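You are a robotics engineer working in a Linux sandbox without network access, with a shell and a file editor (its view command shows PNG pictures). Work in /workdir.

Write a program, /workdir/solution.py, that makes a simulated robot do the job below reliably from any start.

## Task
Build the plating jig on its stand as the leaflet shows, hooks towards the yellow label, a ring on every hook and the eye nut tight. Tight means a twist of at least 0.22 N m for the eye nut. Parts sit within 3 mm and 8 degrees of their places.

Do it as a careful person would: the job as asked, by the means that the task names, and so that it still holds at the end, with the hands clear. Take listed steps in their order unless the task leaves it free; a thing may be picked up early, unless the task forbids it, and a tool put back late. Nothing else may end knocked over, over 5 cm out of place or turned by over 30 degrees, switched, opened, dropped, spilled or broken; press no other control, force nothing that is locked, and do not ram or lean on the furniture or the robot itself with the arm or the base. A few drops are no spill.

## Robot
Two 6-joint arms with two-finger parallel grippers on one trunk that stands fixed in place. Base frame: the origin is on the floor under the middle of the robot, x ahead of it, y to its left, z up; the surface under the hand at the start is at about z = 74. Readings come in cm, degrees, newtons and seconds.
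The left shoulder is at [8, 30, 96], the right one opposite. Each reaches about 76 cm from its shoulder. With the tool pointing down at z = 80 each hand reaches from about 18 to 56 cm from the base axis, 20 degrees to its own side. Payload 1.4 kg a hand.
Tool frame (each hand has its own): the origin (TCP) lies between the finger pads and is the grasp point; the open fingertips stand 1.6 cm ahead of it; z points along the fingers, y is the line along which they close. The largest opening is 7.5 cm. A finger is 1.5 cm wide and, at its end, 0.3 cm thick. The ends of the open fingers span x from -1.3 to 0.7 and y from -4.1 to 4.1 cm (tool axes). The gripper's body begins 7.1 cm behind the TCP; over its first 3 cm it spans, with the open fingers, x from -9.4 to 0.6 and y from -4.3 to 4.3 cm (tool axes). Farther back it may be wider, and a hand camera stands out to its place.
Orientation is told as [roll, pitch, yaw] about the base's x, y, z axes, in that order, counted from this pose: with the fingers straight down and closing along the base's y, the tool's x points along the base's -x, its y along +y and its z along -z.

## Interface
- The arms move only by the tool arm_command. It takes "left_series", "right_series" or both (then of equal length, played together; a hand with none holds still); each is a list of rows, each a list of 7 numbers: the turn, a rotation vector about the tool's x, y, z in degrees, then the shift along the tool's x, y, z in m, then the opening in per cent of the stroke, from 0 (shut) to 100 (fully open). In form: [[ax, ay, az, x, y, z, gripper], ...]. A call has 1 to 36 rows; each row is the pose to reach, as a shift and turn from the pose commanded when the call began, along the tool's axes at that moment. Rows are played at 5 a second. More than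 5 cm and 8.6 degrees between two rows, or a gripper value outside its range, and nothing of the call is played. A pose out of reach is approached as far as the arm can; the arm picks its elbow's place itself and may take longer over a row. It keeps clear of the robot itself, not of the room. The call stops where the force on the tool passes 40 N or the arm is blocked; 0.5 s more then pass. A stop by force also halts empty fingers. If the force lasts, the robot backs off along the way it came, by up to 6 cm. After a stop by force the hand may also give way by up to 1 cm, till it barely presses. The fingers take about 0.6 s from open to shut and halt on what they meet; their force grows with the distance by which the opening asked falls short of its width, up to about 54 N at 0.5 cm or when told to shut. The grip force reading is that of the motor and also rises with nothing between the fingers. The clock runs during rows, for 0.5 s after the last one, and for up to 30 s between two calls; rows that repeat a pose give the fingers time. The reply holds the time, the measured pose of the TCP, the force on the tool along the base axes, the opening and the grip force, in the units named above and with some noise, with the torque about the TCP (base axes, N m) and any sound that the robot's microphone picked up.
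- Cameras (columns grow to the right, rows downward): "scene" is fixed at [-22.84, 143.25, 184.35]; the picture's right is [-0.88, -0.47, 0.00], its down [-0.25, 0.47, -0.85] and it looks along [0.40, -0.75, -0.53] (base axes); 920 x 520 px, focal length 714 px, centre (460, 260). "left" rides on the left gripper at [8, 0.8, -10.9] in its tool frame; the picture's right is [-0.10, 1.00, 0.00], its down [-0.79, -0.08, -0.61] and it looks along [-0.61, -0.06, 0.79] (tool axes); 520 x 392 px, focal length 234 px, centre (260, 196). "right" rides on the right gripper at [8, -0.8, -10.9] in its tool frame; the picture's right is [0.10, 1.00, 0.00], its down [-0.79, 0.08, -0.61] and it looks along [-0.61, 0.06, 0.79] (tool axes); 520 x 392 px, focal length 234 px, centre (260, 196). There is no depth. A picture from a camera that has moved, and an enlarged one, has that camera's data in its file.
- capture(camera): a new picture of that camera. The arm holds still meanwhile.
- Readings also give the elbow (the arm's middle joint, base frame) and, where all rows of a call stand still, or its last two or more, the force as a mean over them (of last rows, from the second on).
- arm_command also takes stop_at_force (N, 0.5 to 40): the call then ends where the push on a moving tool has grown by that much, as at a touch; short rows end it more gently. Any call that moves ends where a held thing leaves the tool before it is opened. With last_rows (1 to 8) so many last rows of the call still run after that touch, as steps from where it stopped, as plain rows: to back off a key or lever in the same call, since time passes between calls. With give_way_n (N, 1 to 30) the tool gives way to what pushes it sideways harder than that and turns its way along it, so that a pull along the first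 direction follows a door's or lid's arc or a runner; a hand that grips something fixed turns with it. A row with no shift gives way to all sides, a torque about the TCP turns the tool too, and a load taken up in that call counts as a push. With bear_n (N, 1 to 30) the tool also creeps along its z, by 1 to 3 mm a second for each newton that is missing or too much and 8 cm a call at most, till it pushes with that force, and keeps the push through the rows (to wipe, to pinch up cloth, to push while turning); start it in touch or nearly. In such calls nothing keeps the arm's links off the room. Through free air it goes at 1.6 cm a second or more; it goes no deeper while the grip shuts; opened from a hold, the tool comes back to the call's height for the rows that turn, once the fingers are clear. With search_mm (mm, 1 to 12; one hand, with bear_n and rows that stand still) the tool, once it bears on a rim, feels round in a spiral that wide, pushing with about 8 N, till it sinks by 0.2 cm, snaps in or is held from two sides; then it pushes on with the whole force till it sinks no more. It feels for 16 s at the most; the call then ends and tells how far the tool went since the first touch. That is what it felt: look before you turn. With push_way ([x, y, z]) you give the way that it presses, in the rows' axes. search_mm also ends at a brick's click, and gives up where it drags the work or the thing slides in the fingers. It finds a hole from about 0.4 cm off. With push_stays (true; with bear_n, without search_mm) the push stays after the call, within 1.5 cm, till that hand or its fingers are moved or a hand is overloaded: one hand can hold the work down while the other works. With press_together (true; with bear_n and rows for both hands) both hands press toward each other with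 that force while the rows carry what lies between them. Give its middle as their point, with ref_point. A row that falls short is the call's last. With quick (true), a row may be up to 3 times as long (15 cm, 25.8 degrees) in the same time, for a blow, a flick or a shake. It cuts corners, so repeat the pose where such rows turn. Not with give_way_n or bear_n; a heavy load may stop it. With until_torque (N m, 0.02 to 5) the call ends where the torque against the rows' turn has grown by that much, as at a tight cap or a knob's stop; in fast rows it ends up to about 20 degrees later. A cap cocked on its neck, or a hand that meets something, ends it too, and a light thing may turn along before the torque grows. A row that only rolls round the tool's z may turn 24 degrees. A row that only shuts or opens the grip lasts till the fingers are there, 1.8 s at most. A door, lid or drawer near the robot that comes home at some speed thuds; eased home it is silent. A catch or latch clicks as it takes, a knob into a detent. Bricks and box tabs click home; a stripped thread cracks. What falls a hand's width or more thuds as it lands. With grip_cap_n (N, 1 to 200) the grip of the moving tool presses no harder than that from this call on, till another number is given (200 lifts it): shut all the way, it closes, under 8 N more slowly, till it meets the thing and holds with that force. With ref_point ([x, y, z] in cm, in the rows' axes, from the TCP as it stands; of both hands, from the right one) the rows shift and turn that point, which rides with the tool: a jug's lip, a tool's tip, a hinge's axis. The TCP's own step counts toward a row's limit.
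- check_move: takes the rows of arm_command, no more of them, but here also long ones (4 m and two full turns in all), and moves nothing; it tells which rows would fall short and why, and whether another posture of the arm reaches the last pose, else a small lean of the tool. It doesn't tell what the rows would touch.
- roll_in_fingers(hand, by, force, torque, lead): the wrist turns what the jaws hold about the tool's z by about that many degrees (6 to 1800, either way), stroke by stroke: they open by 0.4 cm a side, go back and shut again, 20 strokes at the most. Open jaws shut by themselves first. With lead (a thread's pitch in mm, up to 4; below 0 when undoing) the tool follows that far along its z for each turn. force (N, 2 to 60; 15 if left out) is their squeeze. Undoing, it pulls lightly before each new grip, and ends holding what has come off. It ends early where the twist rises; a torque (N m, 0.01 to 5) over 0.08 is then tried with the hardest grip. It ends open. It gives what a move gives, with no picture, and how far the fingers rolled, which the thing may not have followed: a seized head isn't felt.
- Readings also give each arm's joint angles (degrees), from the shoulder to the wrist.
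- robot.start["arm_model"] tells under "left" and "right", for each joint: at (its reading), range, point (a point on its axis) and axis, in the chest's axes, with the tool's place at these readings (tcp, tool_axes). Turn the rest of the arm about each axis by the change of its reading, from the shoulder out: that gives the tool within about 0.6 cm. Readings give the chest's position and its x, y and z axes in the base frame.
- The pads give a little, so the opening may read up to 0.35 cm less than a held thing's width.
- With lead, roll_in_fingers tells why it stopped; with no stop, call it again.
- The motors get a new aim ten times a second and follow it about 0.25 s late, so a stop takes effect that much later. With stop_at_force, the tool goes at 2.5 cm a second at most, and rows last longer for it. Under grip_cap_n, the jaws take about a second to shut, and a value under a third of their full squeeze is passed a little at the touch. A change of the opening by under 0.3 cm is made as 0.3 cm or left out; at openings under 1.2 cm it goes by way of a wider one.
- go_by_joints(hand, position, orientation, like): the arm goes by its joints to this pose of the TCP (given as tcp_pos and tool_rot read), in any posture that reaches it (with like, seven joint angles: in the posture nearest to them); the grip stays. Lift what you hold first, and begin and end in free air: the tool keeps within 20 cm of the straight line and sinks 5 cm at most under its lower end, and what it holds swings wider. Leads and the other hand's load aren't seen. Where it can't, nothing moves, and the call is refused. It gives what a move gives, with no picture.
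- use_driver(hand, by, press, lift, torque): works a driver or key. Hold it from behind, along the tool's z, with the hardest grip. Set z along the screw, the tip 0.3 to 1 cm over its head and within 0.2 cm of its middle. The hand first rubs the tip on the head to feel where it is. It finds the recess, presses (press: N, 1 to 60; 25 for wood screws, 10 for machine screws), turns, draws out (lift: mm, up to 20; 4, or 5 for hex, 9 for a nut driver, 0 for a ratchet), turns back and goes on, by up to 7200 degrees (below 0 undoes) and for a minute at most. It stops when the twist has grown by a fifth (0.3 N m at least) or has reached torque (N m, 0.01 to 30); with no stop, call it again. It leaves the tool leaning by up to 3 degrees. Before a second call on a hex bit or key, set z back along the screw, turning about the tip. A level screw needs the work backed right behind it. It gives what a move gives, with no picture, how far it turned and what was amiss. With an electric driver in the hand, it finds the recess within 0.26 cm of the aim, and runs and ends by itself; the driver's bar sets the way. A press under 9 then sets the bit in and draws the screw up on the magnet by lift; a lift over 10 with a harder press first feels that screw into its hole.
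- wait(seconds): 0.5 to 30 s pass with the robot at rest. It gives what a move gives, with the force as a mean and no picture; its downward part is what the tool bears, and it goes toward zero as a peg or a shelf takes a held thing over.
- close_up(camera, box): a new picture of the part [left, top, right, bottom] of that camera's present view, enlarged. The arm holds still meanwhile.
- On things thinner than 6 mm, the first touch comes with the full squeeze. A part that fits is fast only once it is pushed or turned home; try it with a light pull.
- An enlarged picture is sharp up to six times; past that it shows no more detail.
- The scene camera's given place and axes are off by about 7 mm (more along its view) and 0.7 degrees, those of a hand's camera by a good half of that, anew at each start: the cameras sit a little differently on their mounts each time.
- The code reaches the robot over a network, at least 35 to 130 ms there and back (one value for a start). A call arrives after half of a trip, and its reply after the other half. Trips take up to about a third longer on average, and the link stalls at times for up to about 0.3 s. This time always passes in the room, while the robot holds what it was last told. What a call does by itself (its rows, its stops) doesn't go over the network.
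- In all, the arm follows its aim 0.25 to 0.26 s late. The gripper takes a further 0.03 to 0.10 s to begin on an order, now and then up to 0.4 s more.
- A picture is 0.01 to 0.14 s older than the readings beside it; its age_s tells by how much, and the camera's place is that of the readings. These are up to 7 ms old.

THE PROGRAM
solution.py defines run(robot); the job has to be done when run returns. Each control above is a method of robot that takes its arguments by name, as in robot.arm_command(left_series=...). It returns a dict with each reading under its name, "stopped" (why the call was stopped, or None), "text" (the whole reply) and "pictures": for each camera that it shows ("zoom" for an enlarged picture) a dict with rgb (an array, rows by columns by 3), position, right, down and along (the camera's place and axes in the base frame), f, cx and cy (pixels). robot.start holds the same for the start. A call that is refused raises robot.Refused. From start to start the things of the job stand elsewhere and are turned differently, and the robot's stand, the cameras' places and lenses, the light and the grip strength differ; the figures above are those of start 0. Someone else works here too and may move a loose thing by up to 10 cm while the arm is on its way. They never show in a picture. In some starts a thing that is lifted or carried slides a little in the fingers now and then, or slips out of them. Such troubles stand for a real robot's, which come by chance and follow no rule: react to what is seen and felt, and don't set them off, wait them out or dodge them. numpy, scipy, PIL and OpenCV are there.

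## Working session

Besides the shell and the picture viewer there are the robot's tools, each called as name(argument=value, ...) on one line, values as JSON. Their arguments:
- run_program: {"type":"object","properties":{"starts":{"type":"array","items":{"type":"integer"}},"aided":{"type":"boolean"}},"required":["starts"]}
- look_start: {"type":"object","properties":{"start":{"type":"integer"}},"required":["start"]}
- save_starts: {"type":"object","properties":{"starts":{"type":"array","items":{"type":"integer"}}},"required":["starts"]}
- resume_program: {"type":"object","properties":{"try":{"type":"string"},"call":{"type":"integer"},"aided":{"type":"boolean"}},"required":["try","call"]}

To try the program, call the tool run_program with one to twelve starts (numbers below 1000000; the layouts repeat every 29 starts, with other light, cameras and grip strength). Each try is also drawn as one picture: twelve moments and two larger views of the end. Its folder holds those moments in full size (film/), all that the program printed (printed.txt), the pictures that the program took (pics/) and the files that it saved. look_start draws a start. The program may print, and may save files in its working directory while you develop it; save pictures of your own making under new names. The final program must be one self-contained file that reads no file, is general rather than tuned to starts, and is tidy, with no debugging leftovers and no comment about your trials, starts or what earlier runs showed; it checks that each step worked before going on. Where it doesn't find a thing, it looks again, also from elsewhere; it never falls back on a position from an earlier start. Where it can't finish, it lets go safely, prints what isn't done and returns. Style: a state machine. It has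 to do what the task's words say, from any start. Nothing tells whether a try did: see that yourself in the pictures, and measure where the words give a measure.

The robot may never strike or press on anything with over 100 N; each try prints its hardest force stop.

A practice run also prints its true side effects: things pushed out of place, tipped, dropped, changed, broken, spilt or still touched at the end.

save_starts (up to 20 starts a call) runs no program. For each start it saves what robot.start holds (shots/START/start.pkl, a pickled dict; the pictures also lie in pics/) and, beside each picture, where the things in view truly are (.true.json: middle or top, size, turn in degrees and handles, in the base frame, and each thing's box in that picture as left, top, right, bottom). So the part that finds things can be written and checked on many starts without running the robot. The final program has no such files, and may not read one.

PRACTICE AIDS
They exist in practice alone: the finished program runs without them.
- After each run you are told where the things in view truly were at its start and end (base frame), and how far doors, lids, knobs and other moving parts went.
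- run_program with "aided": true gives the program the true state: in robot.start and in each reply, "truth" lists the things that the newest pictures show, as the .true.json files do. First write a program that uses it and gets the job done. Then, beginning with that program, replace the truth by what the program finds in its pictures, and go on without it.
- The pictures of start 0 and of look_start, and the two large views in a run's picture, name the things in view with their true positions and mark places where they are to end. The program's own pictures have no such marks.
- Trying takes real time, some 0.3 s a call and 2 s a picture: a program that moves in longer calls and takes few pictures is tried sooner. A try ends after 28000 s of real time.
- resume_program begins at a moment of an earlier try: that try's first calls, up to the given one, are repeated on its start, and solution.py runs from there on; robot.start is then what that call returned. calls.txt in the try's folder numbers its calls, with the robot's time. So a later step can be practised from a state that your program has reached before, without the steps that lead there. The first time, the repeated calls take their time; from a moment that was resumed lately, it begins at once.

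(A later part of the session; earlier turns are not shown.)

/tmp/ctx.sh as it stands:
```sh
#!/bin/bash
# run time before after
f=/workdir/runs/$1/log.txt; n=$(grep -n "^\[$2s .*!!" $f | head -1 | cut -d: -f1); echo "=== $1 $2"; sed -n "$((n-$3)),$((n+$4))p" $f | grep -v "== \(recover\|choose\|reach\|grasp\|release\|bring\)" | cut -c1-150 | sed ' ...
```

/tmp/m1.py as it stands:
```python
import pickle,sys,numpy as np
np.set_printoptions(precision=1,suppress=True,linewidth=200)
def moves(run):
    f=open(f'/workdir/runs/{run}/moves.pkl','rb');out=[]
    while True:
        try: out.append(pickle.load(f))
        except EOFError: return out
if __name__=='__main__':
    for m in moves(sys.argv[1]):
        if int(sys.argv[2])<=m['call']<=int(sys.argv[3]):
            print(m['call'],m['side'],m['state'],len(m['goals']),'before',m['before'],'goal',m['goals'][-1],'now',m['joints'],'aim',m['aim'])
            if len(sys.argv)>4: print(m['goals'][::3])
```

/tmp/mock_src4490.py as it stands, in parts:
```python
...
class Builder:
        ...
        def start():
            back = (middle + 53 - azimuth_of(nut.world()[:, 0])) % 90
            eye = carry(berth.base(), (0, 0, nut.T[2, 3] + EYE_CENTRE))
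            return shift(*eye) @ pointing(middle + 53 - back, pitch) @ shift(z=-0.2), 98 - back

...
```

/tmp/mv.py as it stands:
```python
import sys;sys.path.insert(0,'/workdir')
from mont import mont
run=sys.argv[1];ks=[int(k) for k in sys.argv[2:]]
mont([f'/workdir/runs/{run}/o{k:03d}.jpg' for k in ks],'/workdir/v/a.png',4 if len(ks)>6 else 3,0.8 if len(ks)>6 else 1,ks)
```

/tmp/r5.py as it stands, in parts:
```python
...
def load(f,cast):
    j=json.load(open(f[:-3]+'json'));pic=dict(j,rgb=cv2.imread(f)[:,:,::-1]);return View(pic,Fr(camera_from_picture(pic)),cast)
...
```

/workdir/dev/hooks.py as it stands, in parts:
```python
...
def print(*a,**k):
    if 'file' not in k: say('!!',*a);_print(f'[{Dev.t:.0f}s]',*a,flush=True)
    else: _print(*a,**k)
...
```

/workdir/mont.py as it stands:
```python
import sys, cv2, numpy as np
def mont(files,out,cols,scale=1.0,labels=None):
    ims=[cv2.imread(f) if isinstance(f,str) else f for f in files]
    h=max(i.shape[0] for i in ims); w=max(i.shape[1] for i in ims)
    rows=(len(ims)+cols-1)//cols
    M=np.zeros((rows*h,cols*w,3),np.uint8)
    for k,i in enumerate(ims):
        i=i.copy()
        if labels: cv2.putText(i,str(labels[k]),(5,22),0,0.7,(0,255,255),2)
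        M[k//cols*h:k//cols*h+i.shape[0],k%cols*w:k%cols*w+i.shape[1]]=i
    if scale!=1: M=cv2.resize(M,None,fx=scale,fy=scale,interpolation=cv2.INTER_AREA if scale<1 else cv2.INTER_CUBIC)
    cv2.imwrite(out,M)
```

View /workdir/v/a.png

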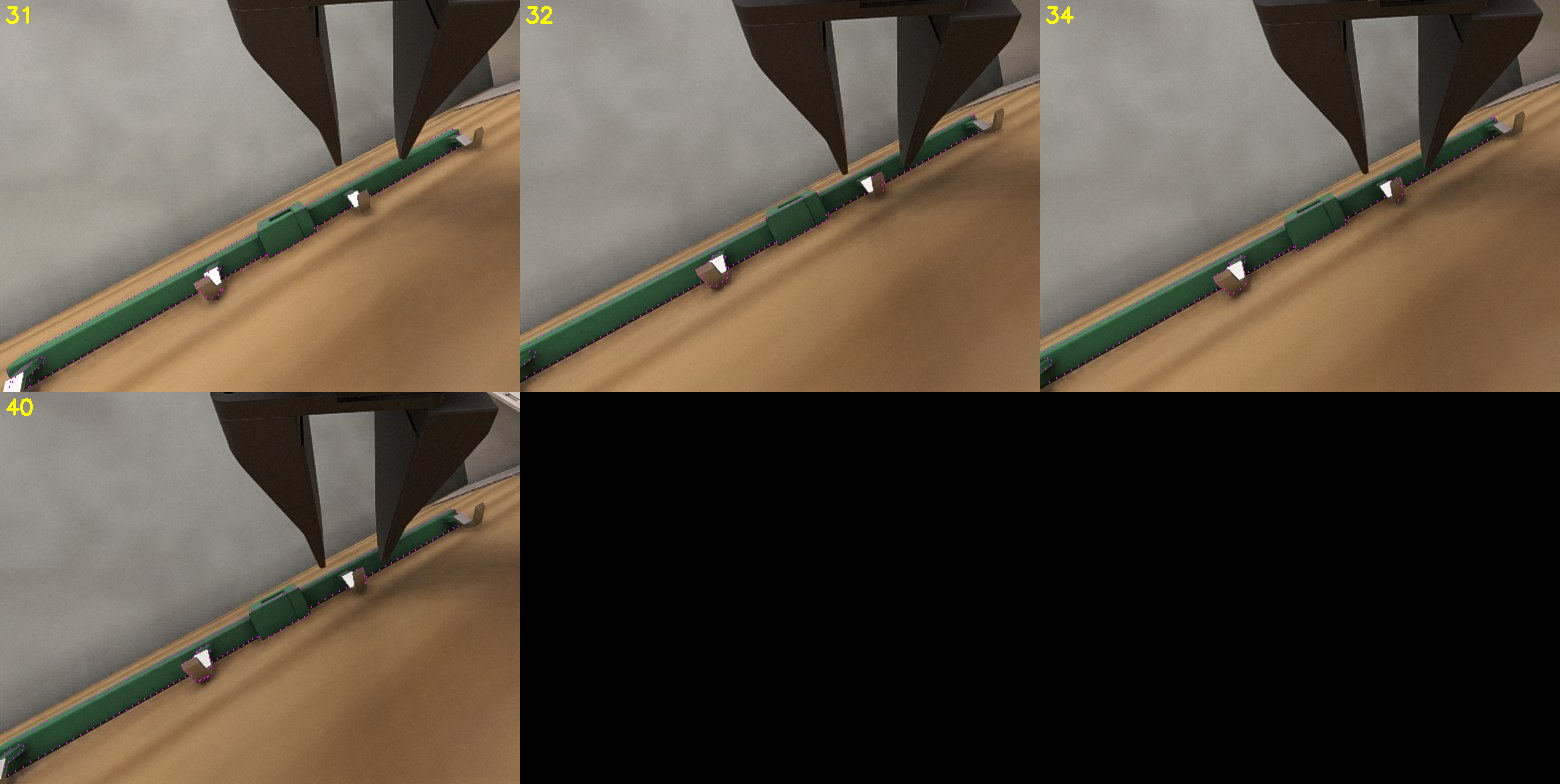

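View /workdir/runs/022_start140/film.png

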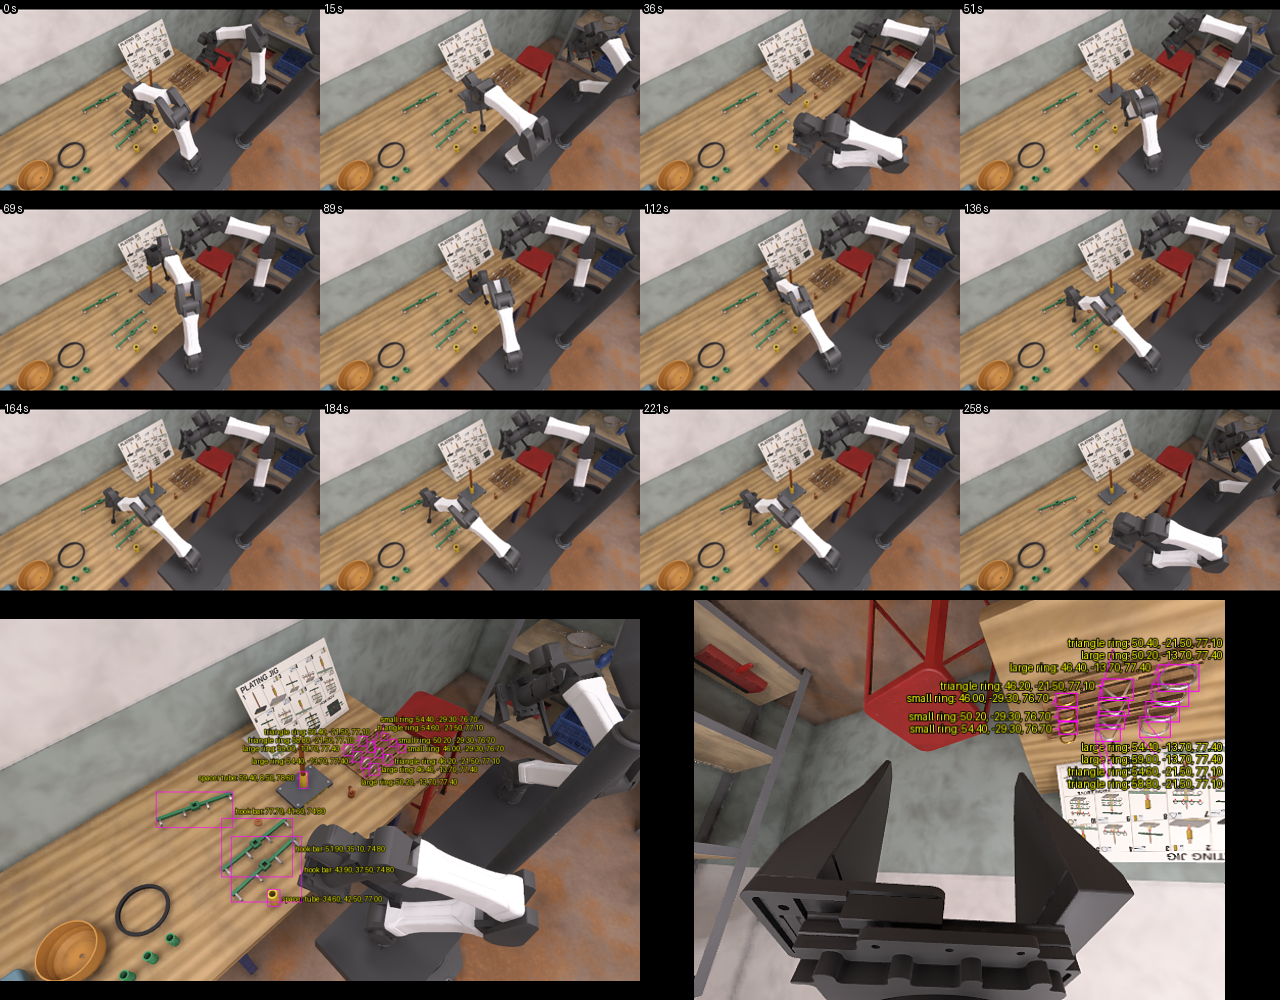

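```bash
cd /workdir; ls shots | head -50 | tr '\n' ' '; echo; sed -n 1,200p dev/mock.py | cut -c1-220
```

```text
0 1 10 11 12 13 14 15 16 17 18 19 2 20 21 22 23 24 25 26 27 28 29 3 30 31 4 5 58 59 6 7 8 9 
# offline dry run: ideal arms, no pictures.  usage: [F=failure rate] [V=1] python dev/mock.py layouts...
import sys,glob,pickle,time,os
src=''.join(open(f).read() for f in sorted(glob.glob('/workdir/src/*.py')))
open('/tmp/mock_src%d.py'%os.getpid(),'w').write(src)
exec(compile(src,'/tmp/mock_src%d.py'%os.getpid(),'exec'))
np.set_printoptions(precision=1,suppress=True,linewidth=200)
LAY=pickle.load(open('/workdir/dev/lay.pkl','rb'));START=pickle.load(open('/workdir/shots/0/start.pkl','rb'))
V=int(os.environ.get('V',0));F=float(os.environ.get('F',0));NOISE=float(os.environ.get('N',0))
class R:
    start=START
    class Refused(Exception):pass
class M: t=0;pics=0;b=None;state='';worst={};rng=None
def play(self,aims,**o):
    aims=np.array(aims);M.t+=len(aims)/5+0.7
    b=M.b.bench;p=M.b.plan
    out=[p.thing] if p is not None and M.state not in('reach','bring') else []
    g=b.giver;near=M.state=='part_hands' or (M.state=='recover')
    c=b.clearance(self,aims,left_out=out,opening=self.width if self.opening==0 else self.opening,alone=near).min()
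    if c<M.worst.get(M.state,(0.0,))[0]: M.worst[M.state]=(round(c,2),p and p.thing.kind[:2])
    self.aim=self.joints=self.reading=aims[-1].copy();self.linkage.read(self.joints)
    self.width=self.opening if self.opening>0 else p.hold.width
    tight=M.b.wound>1150
    self.reply={'stopped':None,'text':'',self.side+'_wrist_torque':[0,0,0.5 if tight else 0.1]}
    if self.load is not None and M.rng.random()<F/4: self.width=0;self.check_load()
    return not(o.get('until_torque') and tight)
SOFTNESS[:]=0;Hand.play=play;Hand.learn_lag=lambda *a:None;Hand.anchor=lambda s:None
def look(self,hand,things,*a,**k):
    M.pics+=1
    for t in things:
        if NOISE and t.parent is hand.tool and M.state=='grasp': t.T=nudge(NOISE*M.rng.normal(size=6)*([.15,.03,.15,.06,.06,.04] if t.kind in RING_KINDS else [.1,.02,.1,.01,.03,.01]))@t.T
        if F and t.support()=='bar' and M.state=='check_ring' and M.rng.random()<0.1: t.T=t.T@turn('z',10)
    return [M.rng.random()>=F for t in things]
Bench.look=look;Bench.fit_fingers=lambda *a:None
def scan(self,hand,points,fallen):
    M.pics+=1
    for kind in self.missing():
        if M.rng.random()<0.5:
            t=Thing(self.belief,kind,None,shift(*points.mean(0)),ON_TABLE);t.lost=True
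            rests=resting(kind,True);rest=rests[M.rng.integers(len(rests)) if kind!='bar' else 0]
            sp=M.b.planner.free_spots(t,5,rest);t.put(None,sp[-1],ON_TABLE);self.things.append(t)
            if V: print('   found',kind,t.T[:3,3],t.T[:3,2])
Bench.scan=scan
def stand_of(l): r=min(LAY[l]['large ring']);return np.array([r[0]+13.1,r[1]+22.2])
def build(l,seed):
    rng=M.rng=np.random.default_rng(seed)
    b=M.b=Builder(R());be=b.bench;s=stand_of(l)
    for h in be.hands:
        h.lag[:]=0;h.aim=h.joints=h.reading=PARKED.copy();h.linkage.read(h.joints)
        if NOISE: h.base.T=h.base.T@nudge(rng.normal(size=6)*[.4,.4,.4,.008,.008,.008]);h.linkage.offsets=rng.normal(size=6)*[1,.7,1,1.5,1.5,2];h.linkage.read(h.joints)
    def add(kind,x,y,yaw):
        t=Thing(be.belief,kind,None,shift(x,y,TABLE)@turn('z',yaw)@resting(kind)[0],ON_TABLE);be.things.append(t);return t
    add('stand',*s,0);rack=add('rack',*(s+[-6.8,-30]),0)
    be.things+=[Thing(be.belief,k,rack,T,IN_SLOT) for k,T in RING_SLOTS]
    add('leaflet',*(s+([13.5,-rng.uniform(15,28)] if seed%2 else [12,-17])),0 if seed%2 else -20)
    for x,y,a in LAY[l]['hook bar']:
        T=shift(x,y)@turn('z',a+90)@shift(1.15);add('bar',T[0,3],T[1,3],a+90)
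    for x,y,a in LAY[l]['spacer tube']: add('tube',x,y,a)
    spots=[np.array(t[:2])-stand_of(k) for k in range(28) for t in LAY[k]['spacer tube']]+[(-24,-32),(-23,-43),(-20,-20)]*6
    for kind in ['tube']*(3-len(LAY[l]['spacer tube']))+['bar']*(3-len(LAY[l]['hook bar']))+['washer','nut']:
        for _ in range(999):
            p=s+spots[rng.integers(len(spots))] if kind!='bar' else s+[rng.uniform(-25,10),rng.uniform(25,40)]
            pts=np.array([[*p,TABLE+0.7]]) if kind!='bar' else np.array([[p[0],p[1]+d,TABLE+.7] for d in(-12,-6,0,6,12)])
            if p[0]>23 and (kind=='bar' or min(np.hypot(p[0]-6,p[1]-30),np.hypot(p[0]-6,p[1]+30))<67) and min(sh.distance(carry(inverse(T),pts)).min() for sh,T in be.solids())>4:break
        add(kind,*p,rng.uniform(0,360)*(kind!='bar'))
    b.begin();b.survey=b.choose;return b
def traced(name):
    f=getattr(Builder,name)
    def g(self):
        M.state=name;t=time.process_time()
        try: r=f(self)
        finally: M.cpu[name]=M.cpu.get(name,0)+time.process_time()-t
        if name in('put_aside','give_up','search'): M.seq.append('<'+name+'>')
        if r is not None and r.__name__=='reach':
            p=self.plan;tag={'offer':'=','check_ring':'^'}.get(name,'')+p.hand.side[0].upper()+p.thing.kind[:2]+('' if p.berth.anchor else '~' if p.hold.lifts else '>');M.seq.append(tag)
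            if V: print(tag,p.thing.world()[:3,3],(p.thing.world()@p.grasp)[:3,2],p.hold.cost,p.berth.place()[:3,3],'t',round(M.t))
            if len(M.seq)>90: return None
        return r
    g.__name__=name;setattr(Builder,name,g)
for n in 'search choose give_up reach grasp pull offer part_hands bring thread slide hang straighten seat set_down put_aside release check check_ring face_nut wind tighten inspect recover finish'.split(): traced(n)
if __name__=='__main__':
  for a in sys.argv[1:]:
    l,_,seed=a.partition(':');l=int(l);M.t=M.pics=0;M.worst={};M.cpu={};M.seq=[]
    b=build(l,int(seed or l));print('---',l,stand_of(l));b.run()
    print(' '.join(M.seq),'| t',round(M.t),'pics',M.pics,M.worst,{k:round(v) for k,v in M.cpu.items() if v>3},flush=True)
```

```bash
cd /workdir; python -c "
import pickle,numpy as np
LAY=pickle.load(open('dev/lay.pkl','rb'))
for l in range(29):
    L=LAY[l]
    print(l,[tuple(np.round(b,0).astype(int).tolist()) for b in L['hook bar']],'| tubes',[tuple(np.round(b[:2],0).astype(int).tolist()) for b in L['spacer tube']])
"
```

```text
0 [(36, 35, -101), (51, 41, 101), (72, 36, -39)] | tubes [(47, 22), (66, -5), (41, -7)]
1 [(35, 51, -87), (46, 59, 90), (65, 48, -135)] | tubes [(43, 19), (31, -4), (30, 8)]
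2 [(67, 43, 78), (40, 49, 95), (49, 42, -86)] | tubes [(23, -1), (34, 30), (45, 4)]
3 [(31, 44, 73), (44, 49, -90), (62, 28, -35)] | tubes [(39, -3), (38, 13), (33, -17)]
4 [(33, 35, -93), (42, 46, 101), (62, 27, 108)] | tubes [(33, 16), (27, -16), (33, 1)]
5 [(30, 58, 86), (43, 56, -94), (71, 49, 67)] | tubes [(28, 14), (58, 15), (57, 22)]
6 [(30, 38, 90), (38, 32, -93), (67, 36, 27)] | tubes [(48, 27), (36, 1), (44, 7)]
7 [(38, 42, -89), (48, 44, -83), (61, 44, 82)] | tubes [(35, 11), (51, 27), (31, 39)]
8 [(36, 44, 107), (56, 53, 45), (65, 34, -11)] | tubes [(55, 8), (40, 2), (35, 18)]
9 [(39, 46, -76), (67, 37, -97), (51, 32, -94)] | tubes [(41, 10), (41, 25), (45, -5)]
10 [(35, 42, 56), (50, 48, 94), (61, 48, 97)] | tubes [(43, 1), (68, 22), (56, 24)]
11 [(29, 42, 72), (42, 38, -83), (66, 42, 14)] | tubes [(73, 22), (39, 14), (26, -5)]
12 [(38, 34, -110), (50, 30, -90), (70, 24, -77)] | tubes [(35, 10), (45, -10), (52, -9)]
13 [(38, 36, 90), (49, 35, -91), (73, 22, 166)] | tubes [(30, -17), (66, 5)]
14 [(25, 28, -109), (37, 50, -89), (50, 42, 111)] | tubes [(36, 32), (44, 5), (55, 18)]
15 [(25, 46, 87), (46, 57, -79), (60, 45, 110)] | tubes [(35, 34), (23, 25), (42, 36)]
16 [(41, 34, 104), (52, 29, -90), (71, 21, -19)] | tubes [(38, 6), (51, 7), (38, 13)]
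17 [(31, 41, -83), (43, 41, 104), (60, 45, 95)] | tubes [(62, 25), (32, 8), (34, 18)]
18 [(37, 32, -90), (52, 42, 94), (67, 32, 60)] | tubes [(46, -3), (31, 38), (38, 1)]
19 [(31, 47, -92), (48, 44, 78), (72, 33, -78)] | tubes [(34, 29), (37, 22), (30, -8)]
20 [(36, 40, -79), (60, 27, 1), (75, 48, -65)] | tubes [(41, 4), (47, 44), (46, 2)]
21 [(38, 48, -78), (48, 51, -90), (57, 44, -83)] | tubes [(66, 30), (31, 1), (41, 17)]
22 [(29, 58, 92), (38, 51, 94), (55, 53, 143)] | tubes [(26, 15), (33, 34), (27, -9)]
23 [(33, 41, -118), (46, 38, -92), (76, 32, -18)] | tubes [(39, -1), (36, 9), (60, 19)]
24 [(44, 38, -86), (52, 35, -89), (78, 39, -97)] | tubes [(35, 42), (36, 27), (44, 9)]
25 [(38, 51, 90), (46, 35, -95), (65, 27, -12)] | tubes [(54, 39), (30, 45), (54, 0)]
26 [(31, 61, -105), (70, 52, 127), (50, 56, 112)] | tubes [(35, 18), (29, 20)]
27 [(34, 41, -106), (45, 43, -88), (62, 57, -134)] | tubes [(65, 30), (42, 2), (46, 14)]
28 [(31, 76, -62), (48, 83, -88), (66, 72, 45)] | tubes [(40, 34), (29, 15), (59, 45)]
```

```bash
cd /workdir; python /tmp/m1.py 022_start140 74 87; grep -A12 "== choose" runs/022_start140/log.txt | grep -E "left|right|bar \[" | head; python - <<'E'
import pickle
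s=pickle.load(open('/workdir/shots/0/start.pkl','rb'))
print(s['arm_model']['left'])
E
```

```text
74 left reach 9 before [-13.1  49.3  92.3   8.1  44.2 -51.4] goal [ -5.4  65.6  66.2  -5.9  78.8 -35. ] now [ -5.3  65.5  66.5  -6.   78.6 -35.1] aim [ -4.8  67.2  65.1  -7.1  79.6 -34.1]
76 left grasp 7 before [ -5.3  65.5  66.5  -6.2  78.6 -35.1] goal [ -5.2  72.6  55.2  -2.   79.2 -35.1] now [ -5.1  72.3  55.5  -2.3  79.4 -35. ] aim [ -4.6  74.2  54.   -1.1  80.1 -34.2]
78 left grasp 9 before [ -5.1  72.3  55.6  -2.3  79.5 -35. ] goal [ -4.8  77.4  47.2   1.   79.9 -34.8] now [ -4.8  77.2  47.4   1.   79.8 -34.7] aim [ -4.2  79.1  46.    2.1  80.7 -33.9]
81 left recover 14 before [ -4.7  77.6  46.6   1.3  79.9 -34.6] goal [ -5.3  65.5  66.6  -6.2  78.6 -35.1] now [ -5.2  65.6  66.5  -6.3  78.8 -35. ] aim [ -5.9  63.2  67.4  -7.4  77.8 -36. ]
82 left reach 2 before [ -5.2  65.6  66.5  -6.3  78.8 -35. ] goal [ -5.5  65.1  67.5  -6.7  79.2 -35.1] now [ -5.7  65.2  67.6  -7.3  79.1 -35.1] aim [ -6.2  62.8  68.2  -7.9  80.  -36.1]
84 left grasp 7 before [ -5.7  65.2  67.6  -7.3  79.1 -35.1] goal [ -5.5  72.5  54.8  -1.4  78.7 -35.6] now [ -5.3  72.2  55.4  -1.8  79.  -35.4] aim [ -4.9  74.2  53.7  -0.5  78.  -36.5]
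86 left grasp 9 before [ -5.3  72.1  55.5  -1.8  79.  -35.4] goal [ -5.2  77.4  46.9   1.5  79.2 -35.2] now [ -5.1  77.5  46.8   1.3  79.1 -35.4] aim [ -4.5  79.3  45.6   2.5  80.  -34.3]
[39s c28] bar [80.01 38.52 74.   -0.01 -0.   -7.77] 
[39s c28] bar [54.11 34.77 74.01  0.01 -0.01  0.69] 
[39s c28] bar [46.13 37.37 74.    0.   -0.01  3.11] 
[39s c28] left [-0.13 -0.11 -0.33 -0.63 -0.1   2.17] [ 6.31 29.92 95.91  0.38 -0.54  0.06] lag [-0.21  0.03 -0.13  0.14 -0.16 -0.23  1.06  0.98  0.92  1.03  0.9   0.97] cast [ 0.03  0.01 -0.01]
[93s c58]   plan left washer [73.03 17.32 74.25] z [ 0.76 -0.07 -0.64] cost 0.50 w 2.8 to [60.3  28.75 74.25]
[121s c73]   plan left bar [80.06 38.38 74.  ] z [ 0.82 -0.11 -0.56] cost 3.00 w 0.56 to [76.2  32.54 74.  ]
[136s c81]   plan left bar [79.84 38.55 74.01] z [ 0.82 -0.11 -0.56] cost 3.00 w 0.56 to [75.99 32.7  74.01]
[150s c89]   plan left bar [79.84 38.75 74.01] z [ 0.82 -0.11 -0.56] cost 3.00 w 0.56 to [76.   32.9  74.01]
[164s c97]   plan left bar [79.86 38.84 74.02] z [ 0.82 -0.13 -0.56] cost 3.00 w 0.56 to [76.03 32.98 74.02]
[180s c107]   plan left bar [79.84 38.97 74.02] z [ 0.82 -0.14 -0.56] cost 3.00 w 0.56 to [76.02 33.11 74.02]
{'at': [-0.32, 26.27, 0.0, 92.79, 60.74, 90.74, -0.89], 'range': [[-148.0, 173.0], [-88.0, 118.0], [0.0, 0.0], [2.0, 175.0], [-88.0, 88.0], [2.0, 178.0], [-118.0, 118.0]], 'point': [[6.0, 30.0, -4.09], [8.0, 30.01, 0.0], [8.0, 30.01, 0.0], [19.68, 30.07, 23.67], [44.01, 30.21, 17.02], [47.99, 30.23, 9.63], [44.05, 30.26, 6.09]], 'axis': [[0.0, 0.0, -1.0], [-0.0055, 1.0, 0.0], [0.0, 0.0, 0.0], [-0.0055, 1.0, 0.0], [-0.0055, 1.0, 0.0], [1.0, 0.0055, 0.0035], [-0.0035, -0.0129, 0.9999]], 'slides': [False, False, False, False, False, False, False], 'tcp': [39.7, 30.47, -7.03], 'tool_axes': [[-0.9999,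 0.0099, -0.0033], [0.0099, 0.9999, 0.0129], [0.0035, 0.0129, -0.9999]]}
```

```bash
cd /workdir; /tmp/ctx.sh 022_start130 97 16 4; /tmp/ctx.sh 022_start130 125 16 4; /tmp/ctx.sh 022_start132 822 16 4; /tmp/ctx.sh 022_start132 880 16 4; grep -l "slipped" runs/*/log.txt | head -20
```

```text
=== 022_start130 97
[80s c53] plan left bar [38.6 49.86 74. ] z [ 0.77 0.01 -0.64] cost 0.20 w 2.8 to [44.05 18.69 81.59]
[85s c54] mv l 17 at [33.33 49.98 78.29] miss [-0.05 0.17 -0.02] 0.3 F [-0.4, -3.0, 1.3] w 4.76 0.0
[85s c55] p27 l f234 bar ok q0.97 n110 s2 [ 0.09 0.18 0.18 0.72 -0.02 0.74]
[87s c56] mv l 5 at [35.4 49.74 76.73] miss [ 0.01 -0.01 -0.02] 0.2 F [-2.5, -0.7, 2.3] w 4.76 0.1
[87s c57] p28 l f234 bar ok q0.96 n125 s1 [-0.06 -0.01 0.11 0.07 -0.01 -0.42]
[89s c58] mv l 5 at [36.33 49.74 75.75] miss [-0.14 -0.05 -0.03] 0.3 F [-2.2, -1.4, 1.9] w 4.76 0.0
[91s c59] grip (0, 4) 2.75 50.6
[91s c59] == lift cpu 9
[93s c60] mv l 7 at [36.44 49.84 78.66] miss [ 0.01 0.02 -0.09] 0.4 F [-1.0, 0.4, -5.3] w 2.75 50.9
[93s c61] p29 l f234 bar ok q0.82 n169 s3 [-0.26 -0.03 0.02 -0.18 1.33 -1.04]
[96s c62] STOPPED stopped in row 9 (left hand): the held thing left the tool; the commanded pose is now the measured one
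[97s c63] grip (4.1, 3) 4.15 0.0
[97s c63] !! bring: the bar slipped out
[97s c63] == search cpu 9
[103s c65] mv r 19 at [ 18.75 -37.46 103.93] miss [-0.05 0.09 0.09] 0.3 F [1.6, 1.1, 1.7] w 7.51 0.0
=== 022_start130 125
[110s c71] mv l 11 at [37.34 45.8 79.16] miss [ 0.03 -0.05 0.02] 0.4 F [0.4, -0.1, 1.8] w 4.83 0.2
[110s c72] p33 l f234 bar ok q0.83 n108 s2 [ 0.19 0.1 -0.28 1.13 1.44 -0.1 ]
[112s c73] mv l 5 at [39.31 45.5 77.61] miss [ 0.06 0.04 -0.02] 0.3 F [-2.7, -0.9, 2.4] w 4.83 0.0
[112s c74] p34 l f234 bar ok q0.78 n107 s1 [ 0.79 -0.26 -0.22 -0.07 1.14 -2.32]
[114s c75] mv l 6 at [41.38 45.34 77.01] miss [0.3 0.23 0.38] 0.9 F [-3.4, -1.4, 5.3] w 4.83 0.0
[117s c76] mv l 9 at [41.12 45.16 76.66] miss [0.05 0.04 0. ] 0.2 F [-1.7, -1.8, 1.8] w 4.83 0.0
[118s c77] grip (0, 4) 2.75 50.8
[118s c77] == lift cpu 11
[120s c78] mv l 6 at [41.07 45.09 79.52] miss [-0.05 -0.06 -0.1 ] 0.6 F [-0.6, -0.1, -4.2] w 2.75 50.7
[120s c79] p35 l f234 bar ok q0.83 n171 s3 [ 0.15 -0.05 0.23 0.1 -1.39 -0.39]
[123s c80] STOPPED stopped in row 9 (left hand): the held thing left the tool; the commanded pose is now the measured one
[123s c80] >> heard: thud
[125s c81] grip (4.1, 3) 4.15 0.0
[125s c81] !! bring: the bar slipped out
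[125s c81] == search cpu 12
[128s c83] mv l 8 at [43.97 35.5 89.29] miss [ 0.03 0.05 -0.02] 0.3 F [-3.0, 0.4, -0.6] w 4.15 0.1
=== 022_start132 822
[802s c432] mv l 13 at [68.01 23.17 78.65] miss [-0.12 -0.04 -0.19] 0.4 F [-7.4, 0.0, 0.8] w 4.78 0.0
[802s c433] p183 l f383 bar ok q0.71 n245 s2 [ 0. 0.1 0.09 -0.36 -0.09 0.04]
[804s c434] mv l 6 at [69.75 22.83 77. ] miss [-0. 0.02 0.04] 0.1 F [-6.9, 1.7, 1.1] w 4.78 0.1
[804s c435] p184 l f404 bar ok q0.64 n272 s4 [ 0.49 -0.44 -0.72 -0.17 0.4 -0.64]
[808s c436] mv l 11 at [71.42 22.33 76.11] miss [0.16 0.21 0.55] 0.7 F [-9.3, 1.3, 2.7] w 4.78 0.8
[811s c437] mv l 9 at [71.6 22.31 76.08] miss [0.27 0.17 0.29] 0.5 F [-8.4, 1.6, 2.0] w 4.78 0.0
[814s c438] mv l 9 at [71.23 22.03 75.99] miss [-0.1 -0.11 0.19] 0.2 F [-8.8, 1.6, 1.3] w 4.78 0.1
[815s c439] grip (0, 4) 2.77 57.0
[815s c439] == lift cpu 101
[818s c440] mv l 6 at [71.27 22.07 79.15] miss [0.04 0.01 0.21] 0.2 F [-0.9, 0.6, -4.5] w 2.77 57.0
[818s c441] p185 l f407 bar ok q0.73 n278 s1 [-0.27 -0.29 -0.1 -7.41 0.94 0.52]
[821s c442] STOPPED stopped in row 4 (left hand): the held thing left the tool; the commanded pose is now the measured one
[822s c443] grip (4.1, 3) 4.13 0.0
[822s c443] !! bring: the bar slipped out
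[822s c443] == search cpu 102
[827s c445] mv r 15 at [ 18.29 -37.91 103.87] miss [-0.13 -0.24 -0.13] 0.6 F [1.9, 1.3, 1.4] w 1.73 0.0
=== 022_start132 880
[863s c464] plan left bar [49.78 32.39 74. ] z [ 0.53 0.56 -0.64] cost 0.20 w 2.8 to [59.49 3.64 96.8 ]
[868s c465] mv l 18 at [45.97 28.55 78.16] miss [-0.22 -0.08 -0.21] 0.5 F [0.5, 0.6, 1.2] w 4.77 0.2
[868s c466] p193 l f290 bar ok q0.85 n156 s3 [ 0.06 0.19 -0.27 0.08 0.47 1.16]
[870s c467] mv l 5 at [47.82 29.87 76.56] miss [ 0.22 -0.15 -0.08] 0.4 F [-2.7, -0.4, 1.4] w 4.77 0.1
[870s c468] p194 l f234 bar ok q0.92 n137 s2 [-0.02 0.04 -0.01 -0.27 -0.2 -0.5 ]
[872s c469] mv l 5 at [48.42 30.74 75.86] miss [ 0.06 -0.16 0.14] 0.1 F [-3.0, -1.4, 2.4] w 4.77 0.1
[874s c470] grip (0, 4) 2.76 56.7
[874s c470] == lift cpu 111
[876s c471] mv l 6 at [48.43 30.77 78.86] miss [-0. -0.03 0.05] 0.1 F [0.1, -0.4, -4.6] w 2.76 57.2
[876s c472] p195 l f234 bar ok q0.77 n149 s5 [-0.24 -0.16 0.01 -1.78 1.74 1.38]
[878s c473] STOPPED stopped in row 6 (left hand): the held thing left the tool; the commanded pose is now the measured one
[880s c474] grip (4.1, 3) 4.08 0.1
[880s c474] !! bring: the bar slipped out
[880s c474] == search cpu 112
[883s c476] mv l 9 at [46.17 22.96 90.51] miss [ 0.02 -0.04 0.05] 0.2 F [0.7, -0.8, -2.0] w 4.08 0.1
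runs/020_start87/log.txt
runs/020_start88/log.txt
runs/022_start130/log.txt
runs/022_start132/log.txt
```

```bash
cd /workdir; grep -B8 "slipped" runs/020_start87/log.txt runs/020_start88/log.txt | cut -c1-190 | sed 's/  */ /g'; grep -h "slipped" runs/*/printed.txt | head; sed -n 60,66p runs/022_start130/calls.txt | cut -c1-250; python /tmp/mv.py 022_start130 28 29 33 34 35 36
```

```text
runs/020_start87/log.txt-[248s c131] mv l 15 at [57.94 8.21 83.76] miss [-0.16 0.04 0.6 ] 1.0 F [-4.1, -0.3, 0.1] w 2.74
runs/020_start87/log.txt-[248s c131] !! thread: the bar does not go down the post
runs/020_start87/log.txt-[248s c131] == recover cpu 66
runs/020_start87/log.txt-[250s c132] STOPPED stopped in row 11 (left hand): the force on the tool passed its limit at 40 N (the readings are from after the stop); the commanded pose is now t
runs/020_start87/log.txt-[250s c132] mv l 30 at [57.62 8.33 83.96] miss [ -0.54 0.19 -19.6 ] 1.9 F [-0.8, 0.6, -4.9] w 2.74
runs/020_start87/log.txt-[251s c133] grip (0,) 2.74 53.6
runs/020_start87/log.txt-[251s c133] == bring cpu 66
runs/020_start87/log.txt-[255s c135] STOPPED stopped in row 6 (left hand): the held thing left the tool; the commanded pose is now the measured one
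runs/020_start87/log.txt:[255s c135] !! bring: the bar slipped out
--
runs/020_start88/log.txt-[255s c149] STOPPED stopped in row 3 (left hand): the force on the tool passed its limit at 40 N (the readings are from after the stop); the commanded pose is now th
runs/020_start88/log.txt-[255s c149] mv l 15 at [51.98 18.37 84.27] miss [0.04 0.05 1.06] 0.4 F [0.8, 0.0, -2.0] w 2.75
runs/020_start88/log.txt-[258s c150] mv l 15 at [51.97 18.29 84.05] miss [ 0.04 -0.03 0.84] 0.4 F [1.6, -1.9, -3.3] w 2.75
runs/020_start88/log.txt-[262s c151] mv l 15 at [51.93 18.29 83.91] miss [-0. -0.03 0.7 ] 0.4 F [3.8, -2.8, -1.6] w 2.75
runs/020_start88/log.txt-[266s c152] mv l 15 at [51.84 18.29 83.69] miss [-0.09 -0.03 0.48] 0.4 F [-0.4, -1.1, 1.8] w 2.75
runs/020_start88/log.txt-[266s c152] !! thread: the bar does not go down the post
runs/020_start88/log.txt-[266s c152] == recover cpu 76
runs/020_start88/log.txt-[269s c153] STOPPED stopped in row 12 (left hand): the held thing left the tool; the commanded pose is now the measured one
runs/020_start88/log.txt:[269s c153] !! backing out: the bar slipped out
[255s] bring: the bar slipped out
[269s] backing out: the bar slipped out
[97s] bring: the bar slipped out
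[125s] bring: the bar slipped out
[822s] bring: the bar slipped out
[880s] bring: the bar slipped out
60 92.8 s arm_command
61 92.8 s capture
62 96.0 s arm_command
63 97.4 s arm_command
64 98.1 s go_by_joints
65 102.7 s arm_command
66 103.4 s go_by_joints
```

View /workdir/v/a.png

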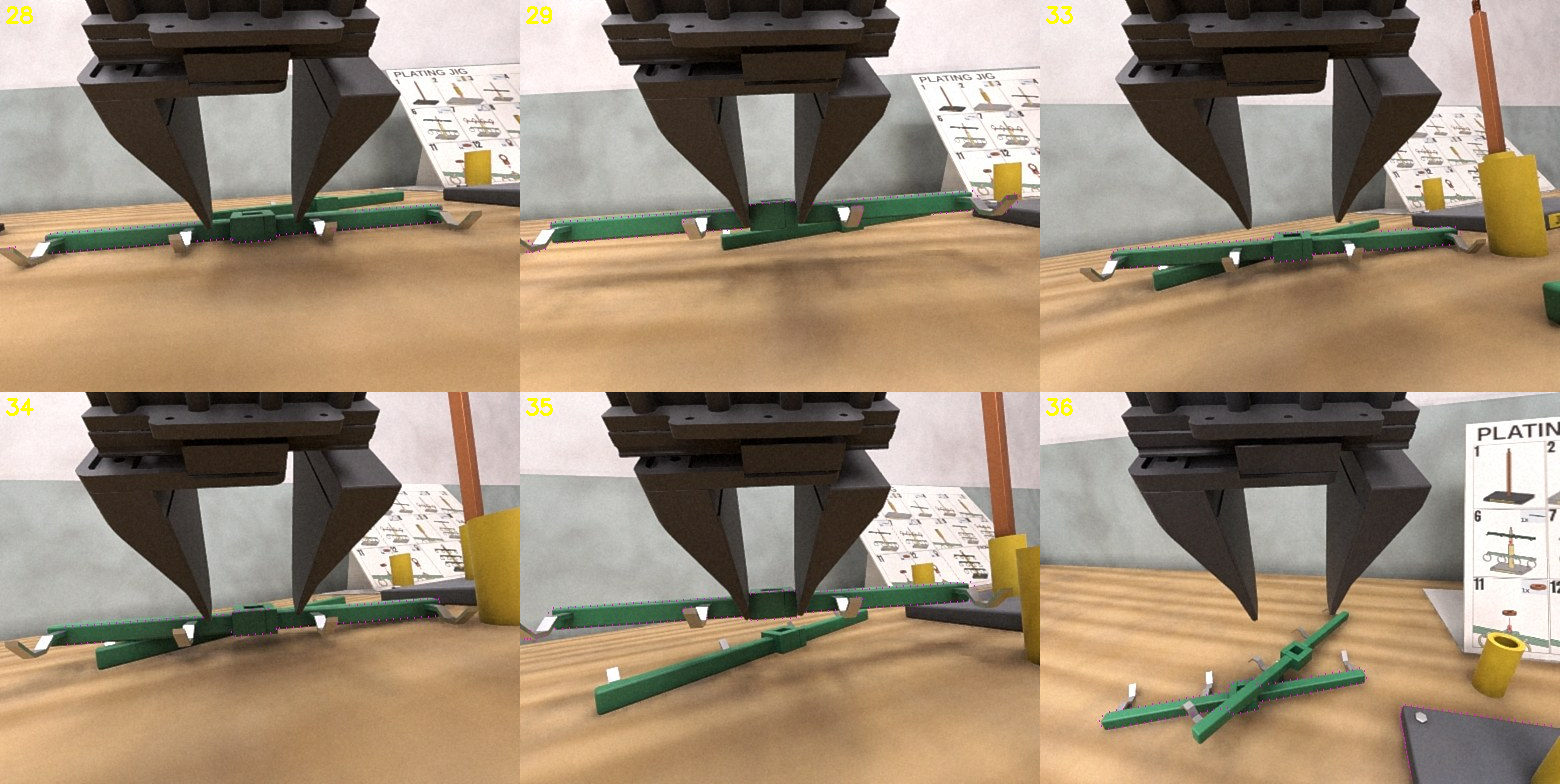

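```bash
cd /workdir; awk -F'[[s]' '$2>=125 && $2<=185' runs/022_start130/log.txt | cut -c1-150 | sed 's/  */ /g' | head -60; ls runs/022_start130/ck* | head -8
```

```text
[125s c81] grip (4.1, 3) 4.15 0.0
[125s c81] !! bring: the bar slipped out
[125s c81] == recover cpu 11
[125s c81] == choose cpu 11
[125s c81] == search cpu 12
[128s c83] mv l 8 at [43.97 35.5 89.29] miss [ 0.03 0.05 -0.02] 0.3 F [-3.0, 0.4, -0.6] w 4.15 0.1
[128s c84] p36 l f234 stand ok q1.00 n55 s1 [-0.16 -0.08 -0.14 0.05 0.18 -0.23]
[128s c84] p36 l f234 bar NO q0.00 n0 s0 [0. 0. 0. 0. 0. 0.]
[128s c84] p36 l f234 bar ok q0.83 n117 s9 [ 0.61 0.37 -0.25 -0.22 -1.01 1.79]
[128s c84] p36 l f234 tube NO q0.92 n38 s6 [ 0.1 -0.09 0.4 0.03 -0.15 -2.38]
[128s c84] p36 l f234 tube NO q0.00 n8 s0 [0. 0. 0. 0. 0. 0.]
[128s c84] p36 l f234 tube NO q0.00 n0 s0 [0. 0. 0. 0. 0. 0.]
[128s c85] p37 l f362 bar ok q0.80 n186 s8 [ 0.84 0.53 -1.19 -0.73 -6.44 -2.55]
[132s c91] mv l 6 at [35.14 34.71 90.35] miss [-0.03 0.01 -0.06] 0.1 F [0.5, -1.6, -1.0] w 4.15 0.0
[132s c92] p43 l f234 stand ok q0.78 n160 s4 [ 0.4 -0.1 0.16 0.13 -0.57 0.04]
[132s c92] p43 l f234 bar NO q1.00 n15 s2 [-0.45 0.03 -0.12 -0.05 -0.01 -0.03]
[132s c92] p43 l f234 bar ok q0.80 n71 s10 [-0.44 -0.15 -0.18 0.92 -0.64 0.72]
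[132s c92] p43 l f234 tube NO q0.92 n24 s1 [ 0.24 -0.33 -0.21 0.03 -0.03 1.4 ]
[132s c92] p43 l f234 tube NO q0.95 n20 s1 [-0.05 -0.03 -0.03 0.1 -0.47 -0.11]
[132s c92] p43 l f234 tube NO q1.00 n30 s2 [-0.38 0.01 0.1 0.1 0.04 0.53]
[132s c93] p44 l f757 bar ok q0.68 n162 s5 [-2.12 0.59 0.06 0.05 0.18 0.05]
[132s c93] == choose cpu 14
[132s c93] plan left bar [25.47 27.14 74. ] z [ 0. -0. -1.] cost 0.00 w 2.8 to [33.49 46.12 74. ]
[132s c93] == reach cpu 19
[141s c94] mv l 13 at [25.49 27.16 79.92] miss [-0.08 -0.03 0. ] 0.3 F [2.5, 1.2, 0.0] w 4.83 0.0
[141s c95] p45 l f329 bar ok q0.87 n224 s0 [-0.21 0.07 -0.09 -0.03 0.1 0.13]
[141s c95] == grasp cpu 19
[144s c96] mv l 6 at [25.11 27.2 77.33] miss [-0.19 0.02 -0.06] 0.3 F [0.1, -0.9, 1.4] w 4.83 0.1
[144s c97] p46 l f300 bar ok q0.86 n237 s1 [-0.02 0.01 -0.1 -0.09 0.08 0.09]
[146s c98] mv l 6 at [25.14 27.14 75.86] miss [-0.17 -0.04 -0.02] 0.5 F [-0.7, 0.1, 0.6] w 4.83 0.0
[147s c99] grip (0, 4) 2.75 50.4
[147s c99] == lift cpu 20
[150s c100] mv l 7 at [25.17 27.16 78.79] miss [ 0.01 0.02 -0.01] 0.4 F [-0.7, 1.5, -4.1] w 2.75 51.2
[150s c101] p47 l f285 bar ok q0.90 n235 s2 [ 0.03 0.01 0.19 -0.35 0.12 -0.12]
[150s c101] == bring cpu 20
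[152s c102] mv l 10 at [33.34 46.2 78.68] miss [-0.05 0.22 -0.07] 0.5 F [-2.9, -2.9, -1.9] w 2.75 50.6
[152s c102] == set_down cpu 20
[152s c103] p48 l f284 bar ok q0.91 n240 s1 [-0.04 -0.08 0.15 -0.61 0.45 -0.03]
[155s c104] mv l 8 at [33.37 45.76 75.91] miss [-0.05 -0.23 0.15] 0.7 F [0.8, 2.3, 5.7] w 2.75 51.0
[155s c104] == release cpu 20
[156s c105] grip (4.1, 3) 4.08 0.0
[159s c106] mv l 8 at [33.35 45.64 79.92] miss [-0.01 -0.11 0.01] 0.2 F [-1.3, 1.3, -1.9] w 4.08 0.1
[159s c106] == check cpu 20
[159s c107] p49 l f325 bar ok q0.89 n222 s0 [-0.08 -0.28 0.13 0.03 -0. 0.16]
[159s c107] == choose cpu 20
[159s c107] plan left bar [33.43 45.96 74. ] z [ 0.69 -0.33 -0.64] cost 0.20 w 2.8 to [43.83 18.63 81.59]
[159s c107] == reach cpu 21
[164s c108] mv l 19 at [28.58 48.05 78.24] miss [-0.12 -0.12 -0.11] 0.4 F [1.6, 2.2, -0.9] w 4.76 0.1
[164s c109] p50 l f234 bar ok q0.89 n131 s1 [ 0.15 0.08 0.17 0.37 -0.19 0.12]
[164s c109] == grasp cpu 21
[166s c110] mv l 6 at [30.56 47.28 76.8 ] miss [ 0.02 -0.08 0.02] 0.4 F [-0.6, 1.0, 1.8] w 4.76 0.0
[166s c111] p51 l f234 bar ok q0.86 n147 s0 [ 0.05 -0.05 -0.01 0.14 0.08 -0.03]
[168s c112] mv l 7 at [31.47 46.71 75.72] miss [-0.11 -0.11 -0.06] 0.4 F [-1.3, 1.4, 1.4] w 4.76 0.1
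[170s c113] grip (0, 4) 2.75 50.9
[170s c113] == lift cpu 21
[172s c114] mv l 7 at [31.52 46.76 78.65] miss [-0.01 -0.03 -0.07] 0.5 F [-0.4, 0.2, -4.2] w 2.75 50.6
[172s c115] p52 l f234 bar ok q0.79 n187 s2 [-0.18 0.06 0.05 0.24 1.07 -0.92]
[172s c115] == bring cpu 21
[180s c116] mv l 26 at [ 41.71 18.63 103.76] miss [-0.02 -0.03 0.11] 0.2 F [-1.7, 1.1, -4.2] w 2.75 51.0
[180s c116] == thread cpu 22
runs/022_start130/ck0028.pkl
runs/022_start130/ck0053.pkl
runs/022_start130/ck0063.pkl
runs/022_start130/ck0070.pkl
runs/022_start130/ck0081.pkl
runs/022_start130/ck0093.pkl
runs/022_start130/ck0107.pkl
runs/022_start130/ck0138.pkl
```

```bash
cd /workdir; python /tmp/m1.py 022_start136 540 548 | cut -c1-230;  python /tmp/m1.py 022_start138 490 501| cut -c1-230; python /tmp/m1.py 022_start134 328 335| cut -c1-230;python /tmp/m1.py 022_start137 490 497| cut -c1-230
```

```text
544 left hang 13 before [-14.4  32.5  73.4  61.6  23.6 -95.2] goal [-13.9  38.8  62.8  69.6  24.5 -97.7] now [-14.   38.1  63.9  68.4  24.7 -97.4] aim [-13.4  40.1  61.4  70.5  25.5 -98.7]
545 left hang 14 before [-14.   38.1  63.9  68.4  24.7 -97.4] goal [-13.2  43.8  55.9  69.9  24.6 -96. ] now [-13.2  44.1  55.7  70.   24.5 -96.1] aim [-12.6  45.4  54.4  69.2  23.1 -95.1]
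490 left check_ring 16 before [ 14.   17.2  86.1  65.5 118.9 -88.3] goal [-21.5   1.   77.3  79.6  72.1 -42.7] now [-21.3   1.1  77.   79.8  72.2 -42.6] aim [-22.2  -0.2  76.   80.6  71.1 -41.8]
492 left reach 28 before [-21.5   1.1  77.   79.8  72.1 -42.6] goal [-39.3  28.8  98.1  62.   30.   86.6] now [-39.2  29.1  98.1  61.8  30.2  86.7] aim [-40.   30.   99.1  61.1  28.7  87.5]
494 left grasp 6 before [-39.3  29.1  98.1  61.6  30.2  86.9] goal [-36.1  27.8 102.5  52.6  29.6  93.4] now [-36.2  28.1 102.1  53.5  29.8  93. ] aim [-35.4  26.  103.5  51.8  28.2  94.3]
496 left grasp 8 before [-36.2  28.1 102.1  53.3  29.8  93.1] goal [-34.   27.4 104.7  46.7  29.4  97.9] now [-34.   27.3 105.3  46.1  29.5  98.4] aim [-33.2  25.5 105.8  45.7  28.1  98.8]
499 left straighten 38 before [-33.9  27.3 105.2  46.3  29.3  98.4] goal [-33.8  38.3  87.2  71.1  29.7  76.3] now [-33.7  38.6  87.   71.3  29.9  76.1] aim [-33.1  39.6  86.   72.1  30.7  75.5]
490 left lift 6 before [ 49.9  56.9  77.2  -2.9  78.  -29.3] goal [ 49.8  53.4  76.4   1.5  78.  -29.3] now [ 49.9  53.3  76.3   1.4  78.  -29.2] aim [ 50.4  50.9  74.9   2.3  78.7 -28.3]
492 left bring 22 before [ 49.9  53.3  76.3   1.4  78.1 -29.2] goal [ -10.9   27.7   79.5   70.5   26.9 -102.5] now [ -11.    28.1   78.8   71.4   26.8 -103.3] aim [ -11.6   29.    78.1   71.2   25.4 -103.5]
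493 right hang 23 before [-30.6 -44.9 120.3  72.4  89.9   0.1] goal [54.7 35.9 51.8 42.4 99.3 14.1] now [54.7 36.  51.6 42.5 99.4 14.3] aim [ 55.4  37.4  50.5  41.2 100.2  15.1]
```

```bash
cd /workdir; ls runs/022_start131 | grep -v "^o[0-9]\|^ck"; ls runs/022_start131/pics | tail -4; cat shots/0/pics/000_right.true.json | head -c 1500; echo; tail -20 runs/022_start131/log.txt | cut -c1-200
```

```text
calls.txt
film
film.png
fits.pkl
log.txt
moves.pkl
pics
printed.txt
solution.py
780_zoom.json
780_zoom.png
781_zoom.json
781_zoom.png
{"time_s": 0.0, "things": [{"name": "spacer tube", "centre": [46.6, 21.9, 77.0], "size": [2.8, 2.7, 6.0], "yaw": 49.0, "tilt": 0, "foot_top_z": [74.0, 80.0]}, {"name": "hook bar", "centre": [36.0, 34.7, 74.8], "size": [26.0, 5.1, 1.6], "yaw": -101.0, "tilt": 0, "foot_top_z": [74.0, 75.6]}, {"name": "large ring", "centre": [46.4, -13.7, 77.4], "size": [4.9, 0.5, 4.9], "yaw": -90.0, "tilt": 4, "foot_top_z": [74.9, 79.8], "box": [383, 185, 428, 211]}, {"name": "large ring", "centre": [50.2, -13.7, 77.4], "size": [4.9, 0.5, 4.9], "yaw": -90.0, "tilt": 4, "foot_top_z": [74.9, 79.8], "box": [370, 211, 412, 235]}, {"name": "large ring", "centre": [54.4, -13.7, 77.4], "size": [4.9, 0.5, 4.9], "yaw": -90.0, "tilt": 4, "foot_top_z": [74.9, 79.8]}, {"name": "large ring", "centre": [59.0, -13.7, 77.4], "size": [4.9, 0.5, 4.9], "yaw": -90.0, "tilt": 4, "foot_top_z": [74.9, 79.8]}, {"name": "spacer tube", "centre": [66.3, -5.4, 77.0], "size": [2.8, 2.7, 6.0], "yaw": -152.0, "tilt": 0, "foot_top_z": [74.0, 80.0]}, {"name": "hook bar", "centre": [50.9, 41.0, 74.8], "size": [26.0, 5.1, 1.6], "yaw": 101.0, "tilt": 0, "foot_top_z": [74.0, 75.6]}, {"name": "triangle ring", "centre": [46.2, -21.5, 77.1], "size": [4.8, 0.4, 4.3], "yaw": -90.0, "tilt": 1, "foot_top_z":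 [74.9, 79.3], "box": [316, 178, 355, 198]}, {"name": "triangle ring", "centre": [50.4, -21.5, 77.1], "size": [4.8, 0.4, 4.3], "yaw": -90.0, "tilt": 1, "foot_top_z": [74.9, 79.3], "box": [308, 206, 321, 221]}, {"name": "triangle ring"
[1422s c720]   p270 l f1168 triangle ring ok q0.81 n182 s2 [ 0.27  0.04 -0.11 -0.51 -0.95  8.97]
[1422s c721]   p271 l f1168 bar ok q0.76 n154 s2 [-0.84 -0.01  0.04  0.07  1.11  0.98]
[1422s c721]   p271 l f1168 small ring ok q0.97 n147 s1 [ 0.55  0.04 -0.06 -0.07 -0.47 -3.18]
[1422s c721] == choose cpu 155
[1422s c721] == finish cpu 155
[1426s c722]   mv l 8 at [ 18.1   35.6  102.98] miss [-0.01  0.01  0.03] 0.2 F [-0.3, -0.8, -3.2] w 5.37 0.0
[1426s c722] !! The jig is built.
[1426s c722] stand [48.2  23.14 74.06  0.05  0.46  0.08] 
[1426s c722] leaflet [ 59.98   8.15  73.17   1.05   5.77 -18.26] 
[1426s c722] nut [ 48.39  23.09  98.74   0.47   0.2  -34.41] 
[1426s c722] washer [48.43 23.14 98.76 -0.21 -0.21 -0.02] 
[1426s c722] rack [41.79 -7.11 74.01 -0.17 -0.12  0.42] 
[1426s c722] tube [48.39 23.09 94.03  0.08 -0.18  0.04] 
[1426s c722] tube [48.24 23.11 78.75  0.16  0.25  0.16] 
[1426s c722] tube [48.3  23.09 86.3   0.23  0.02  0.01] 
[1426s c722] bar [48.46 23.15 97.    0.04  1.71 -5.97] 
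[1426s c722] bar [48.57 23.15 81.75 -0.13  0.42 -1.14] 
[1426s c722] bar [48.48 23.13 89.34 -0.18  0.66 -2.69] 
[1426s c722] left [-0.01 -0.02  0.04  6.03  0.1   0.57] [ 7.41 29.48 95.42  0.56 -0.47  0.01] lag [-0.11 -0.02  0.05 -0.05 -0.13 -0.12  1.08  1.07  0.94  1.1   0.98  1.01] cast [-0.01 -0.01 -0.17]
[1426s c722] right [ 0.2   1.69 -0.16  1.38 -1.58 -2.74] [  6.14 -31.07  96.2   -0.01  -1.43   0.09] lag [ 0.16 -0.    0.05 -0.06  0.12  0.14  0.84  1.03  1.    1.13  0.96  0.98] cast [-0.02 -0.05  0.
```

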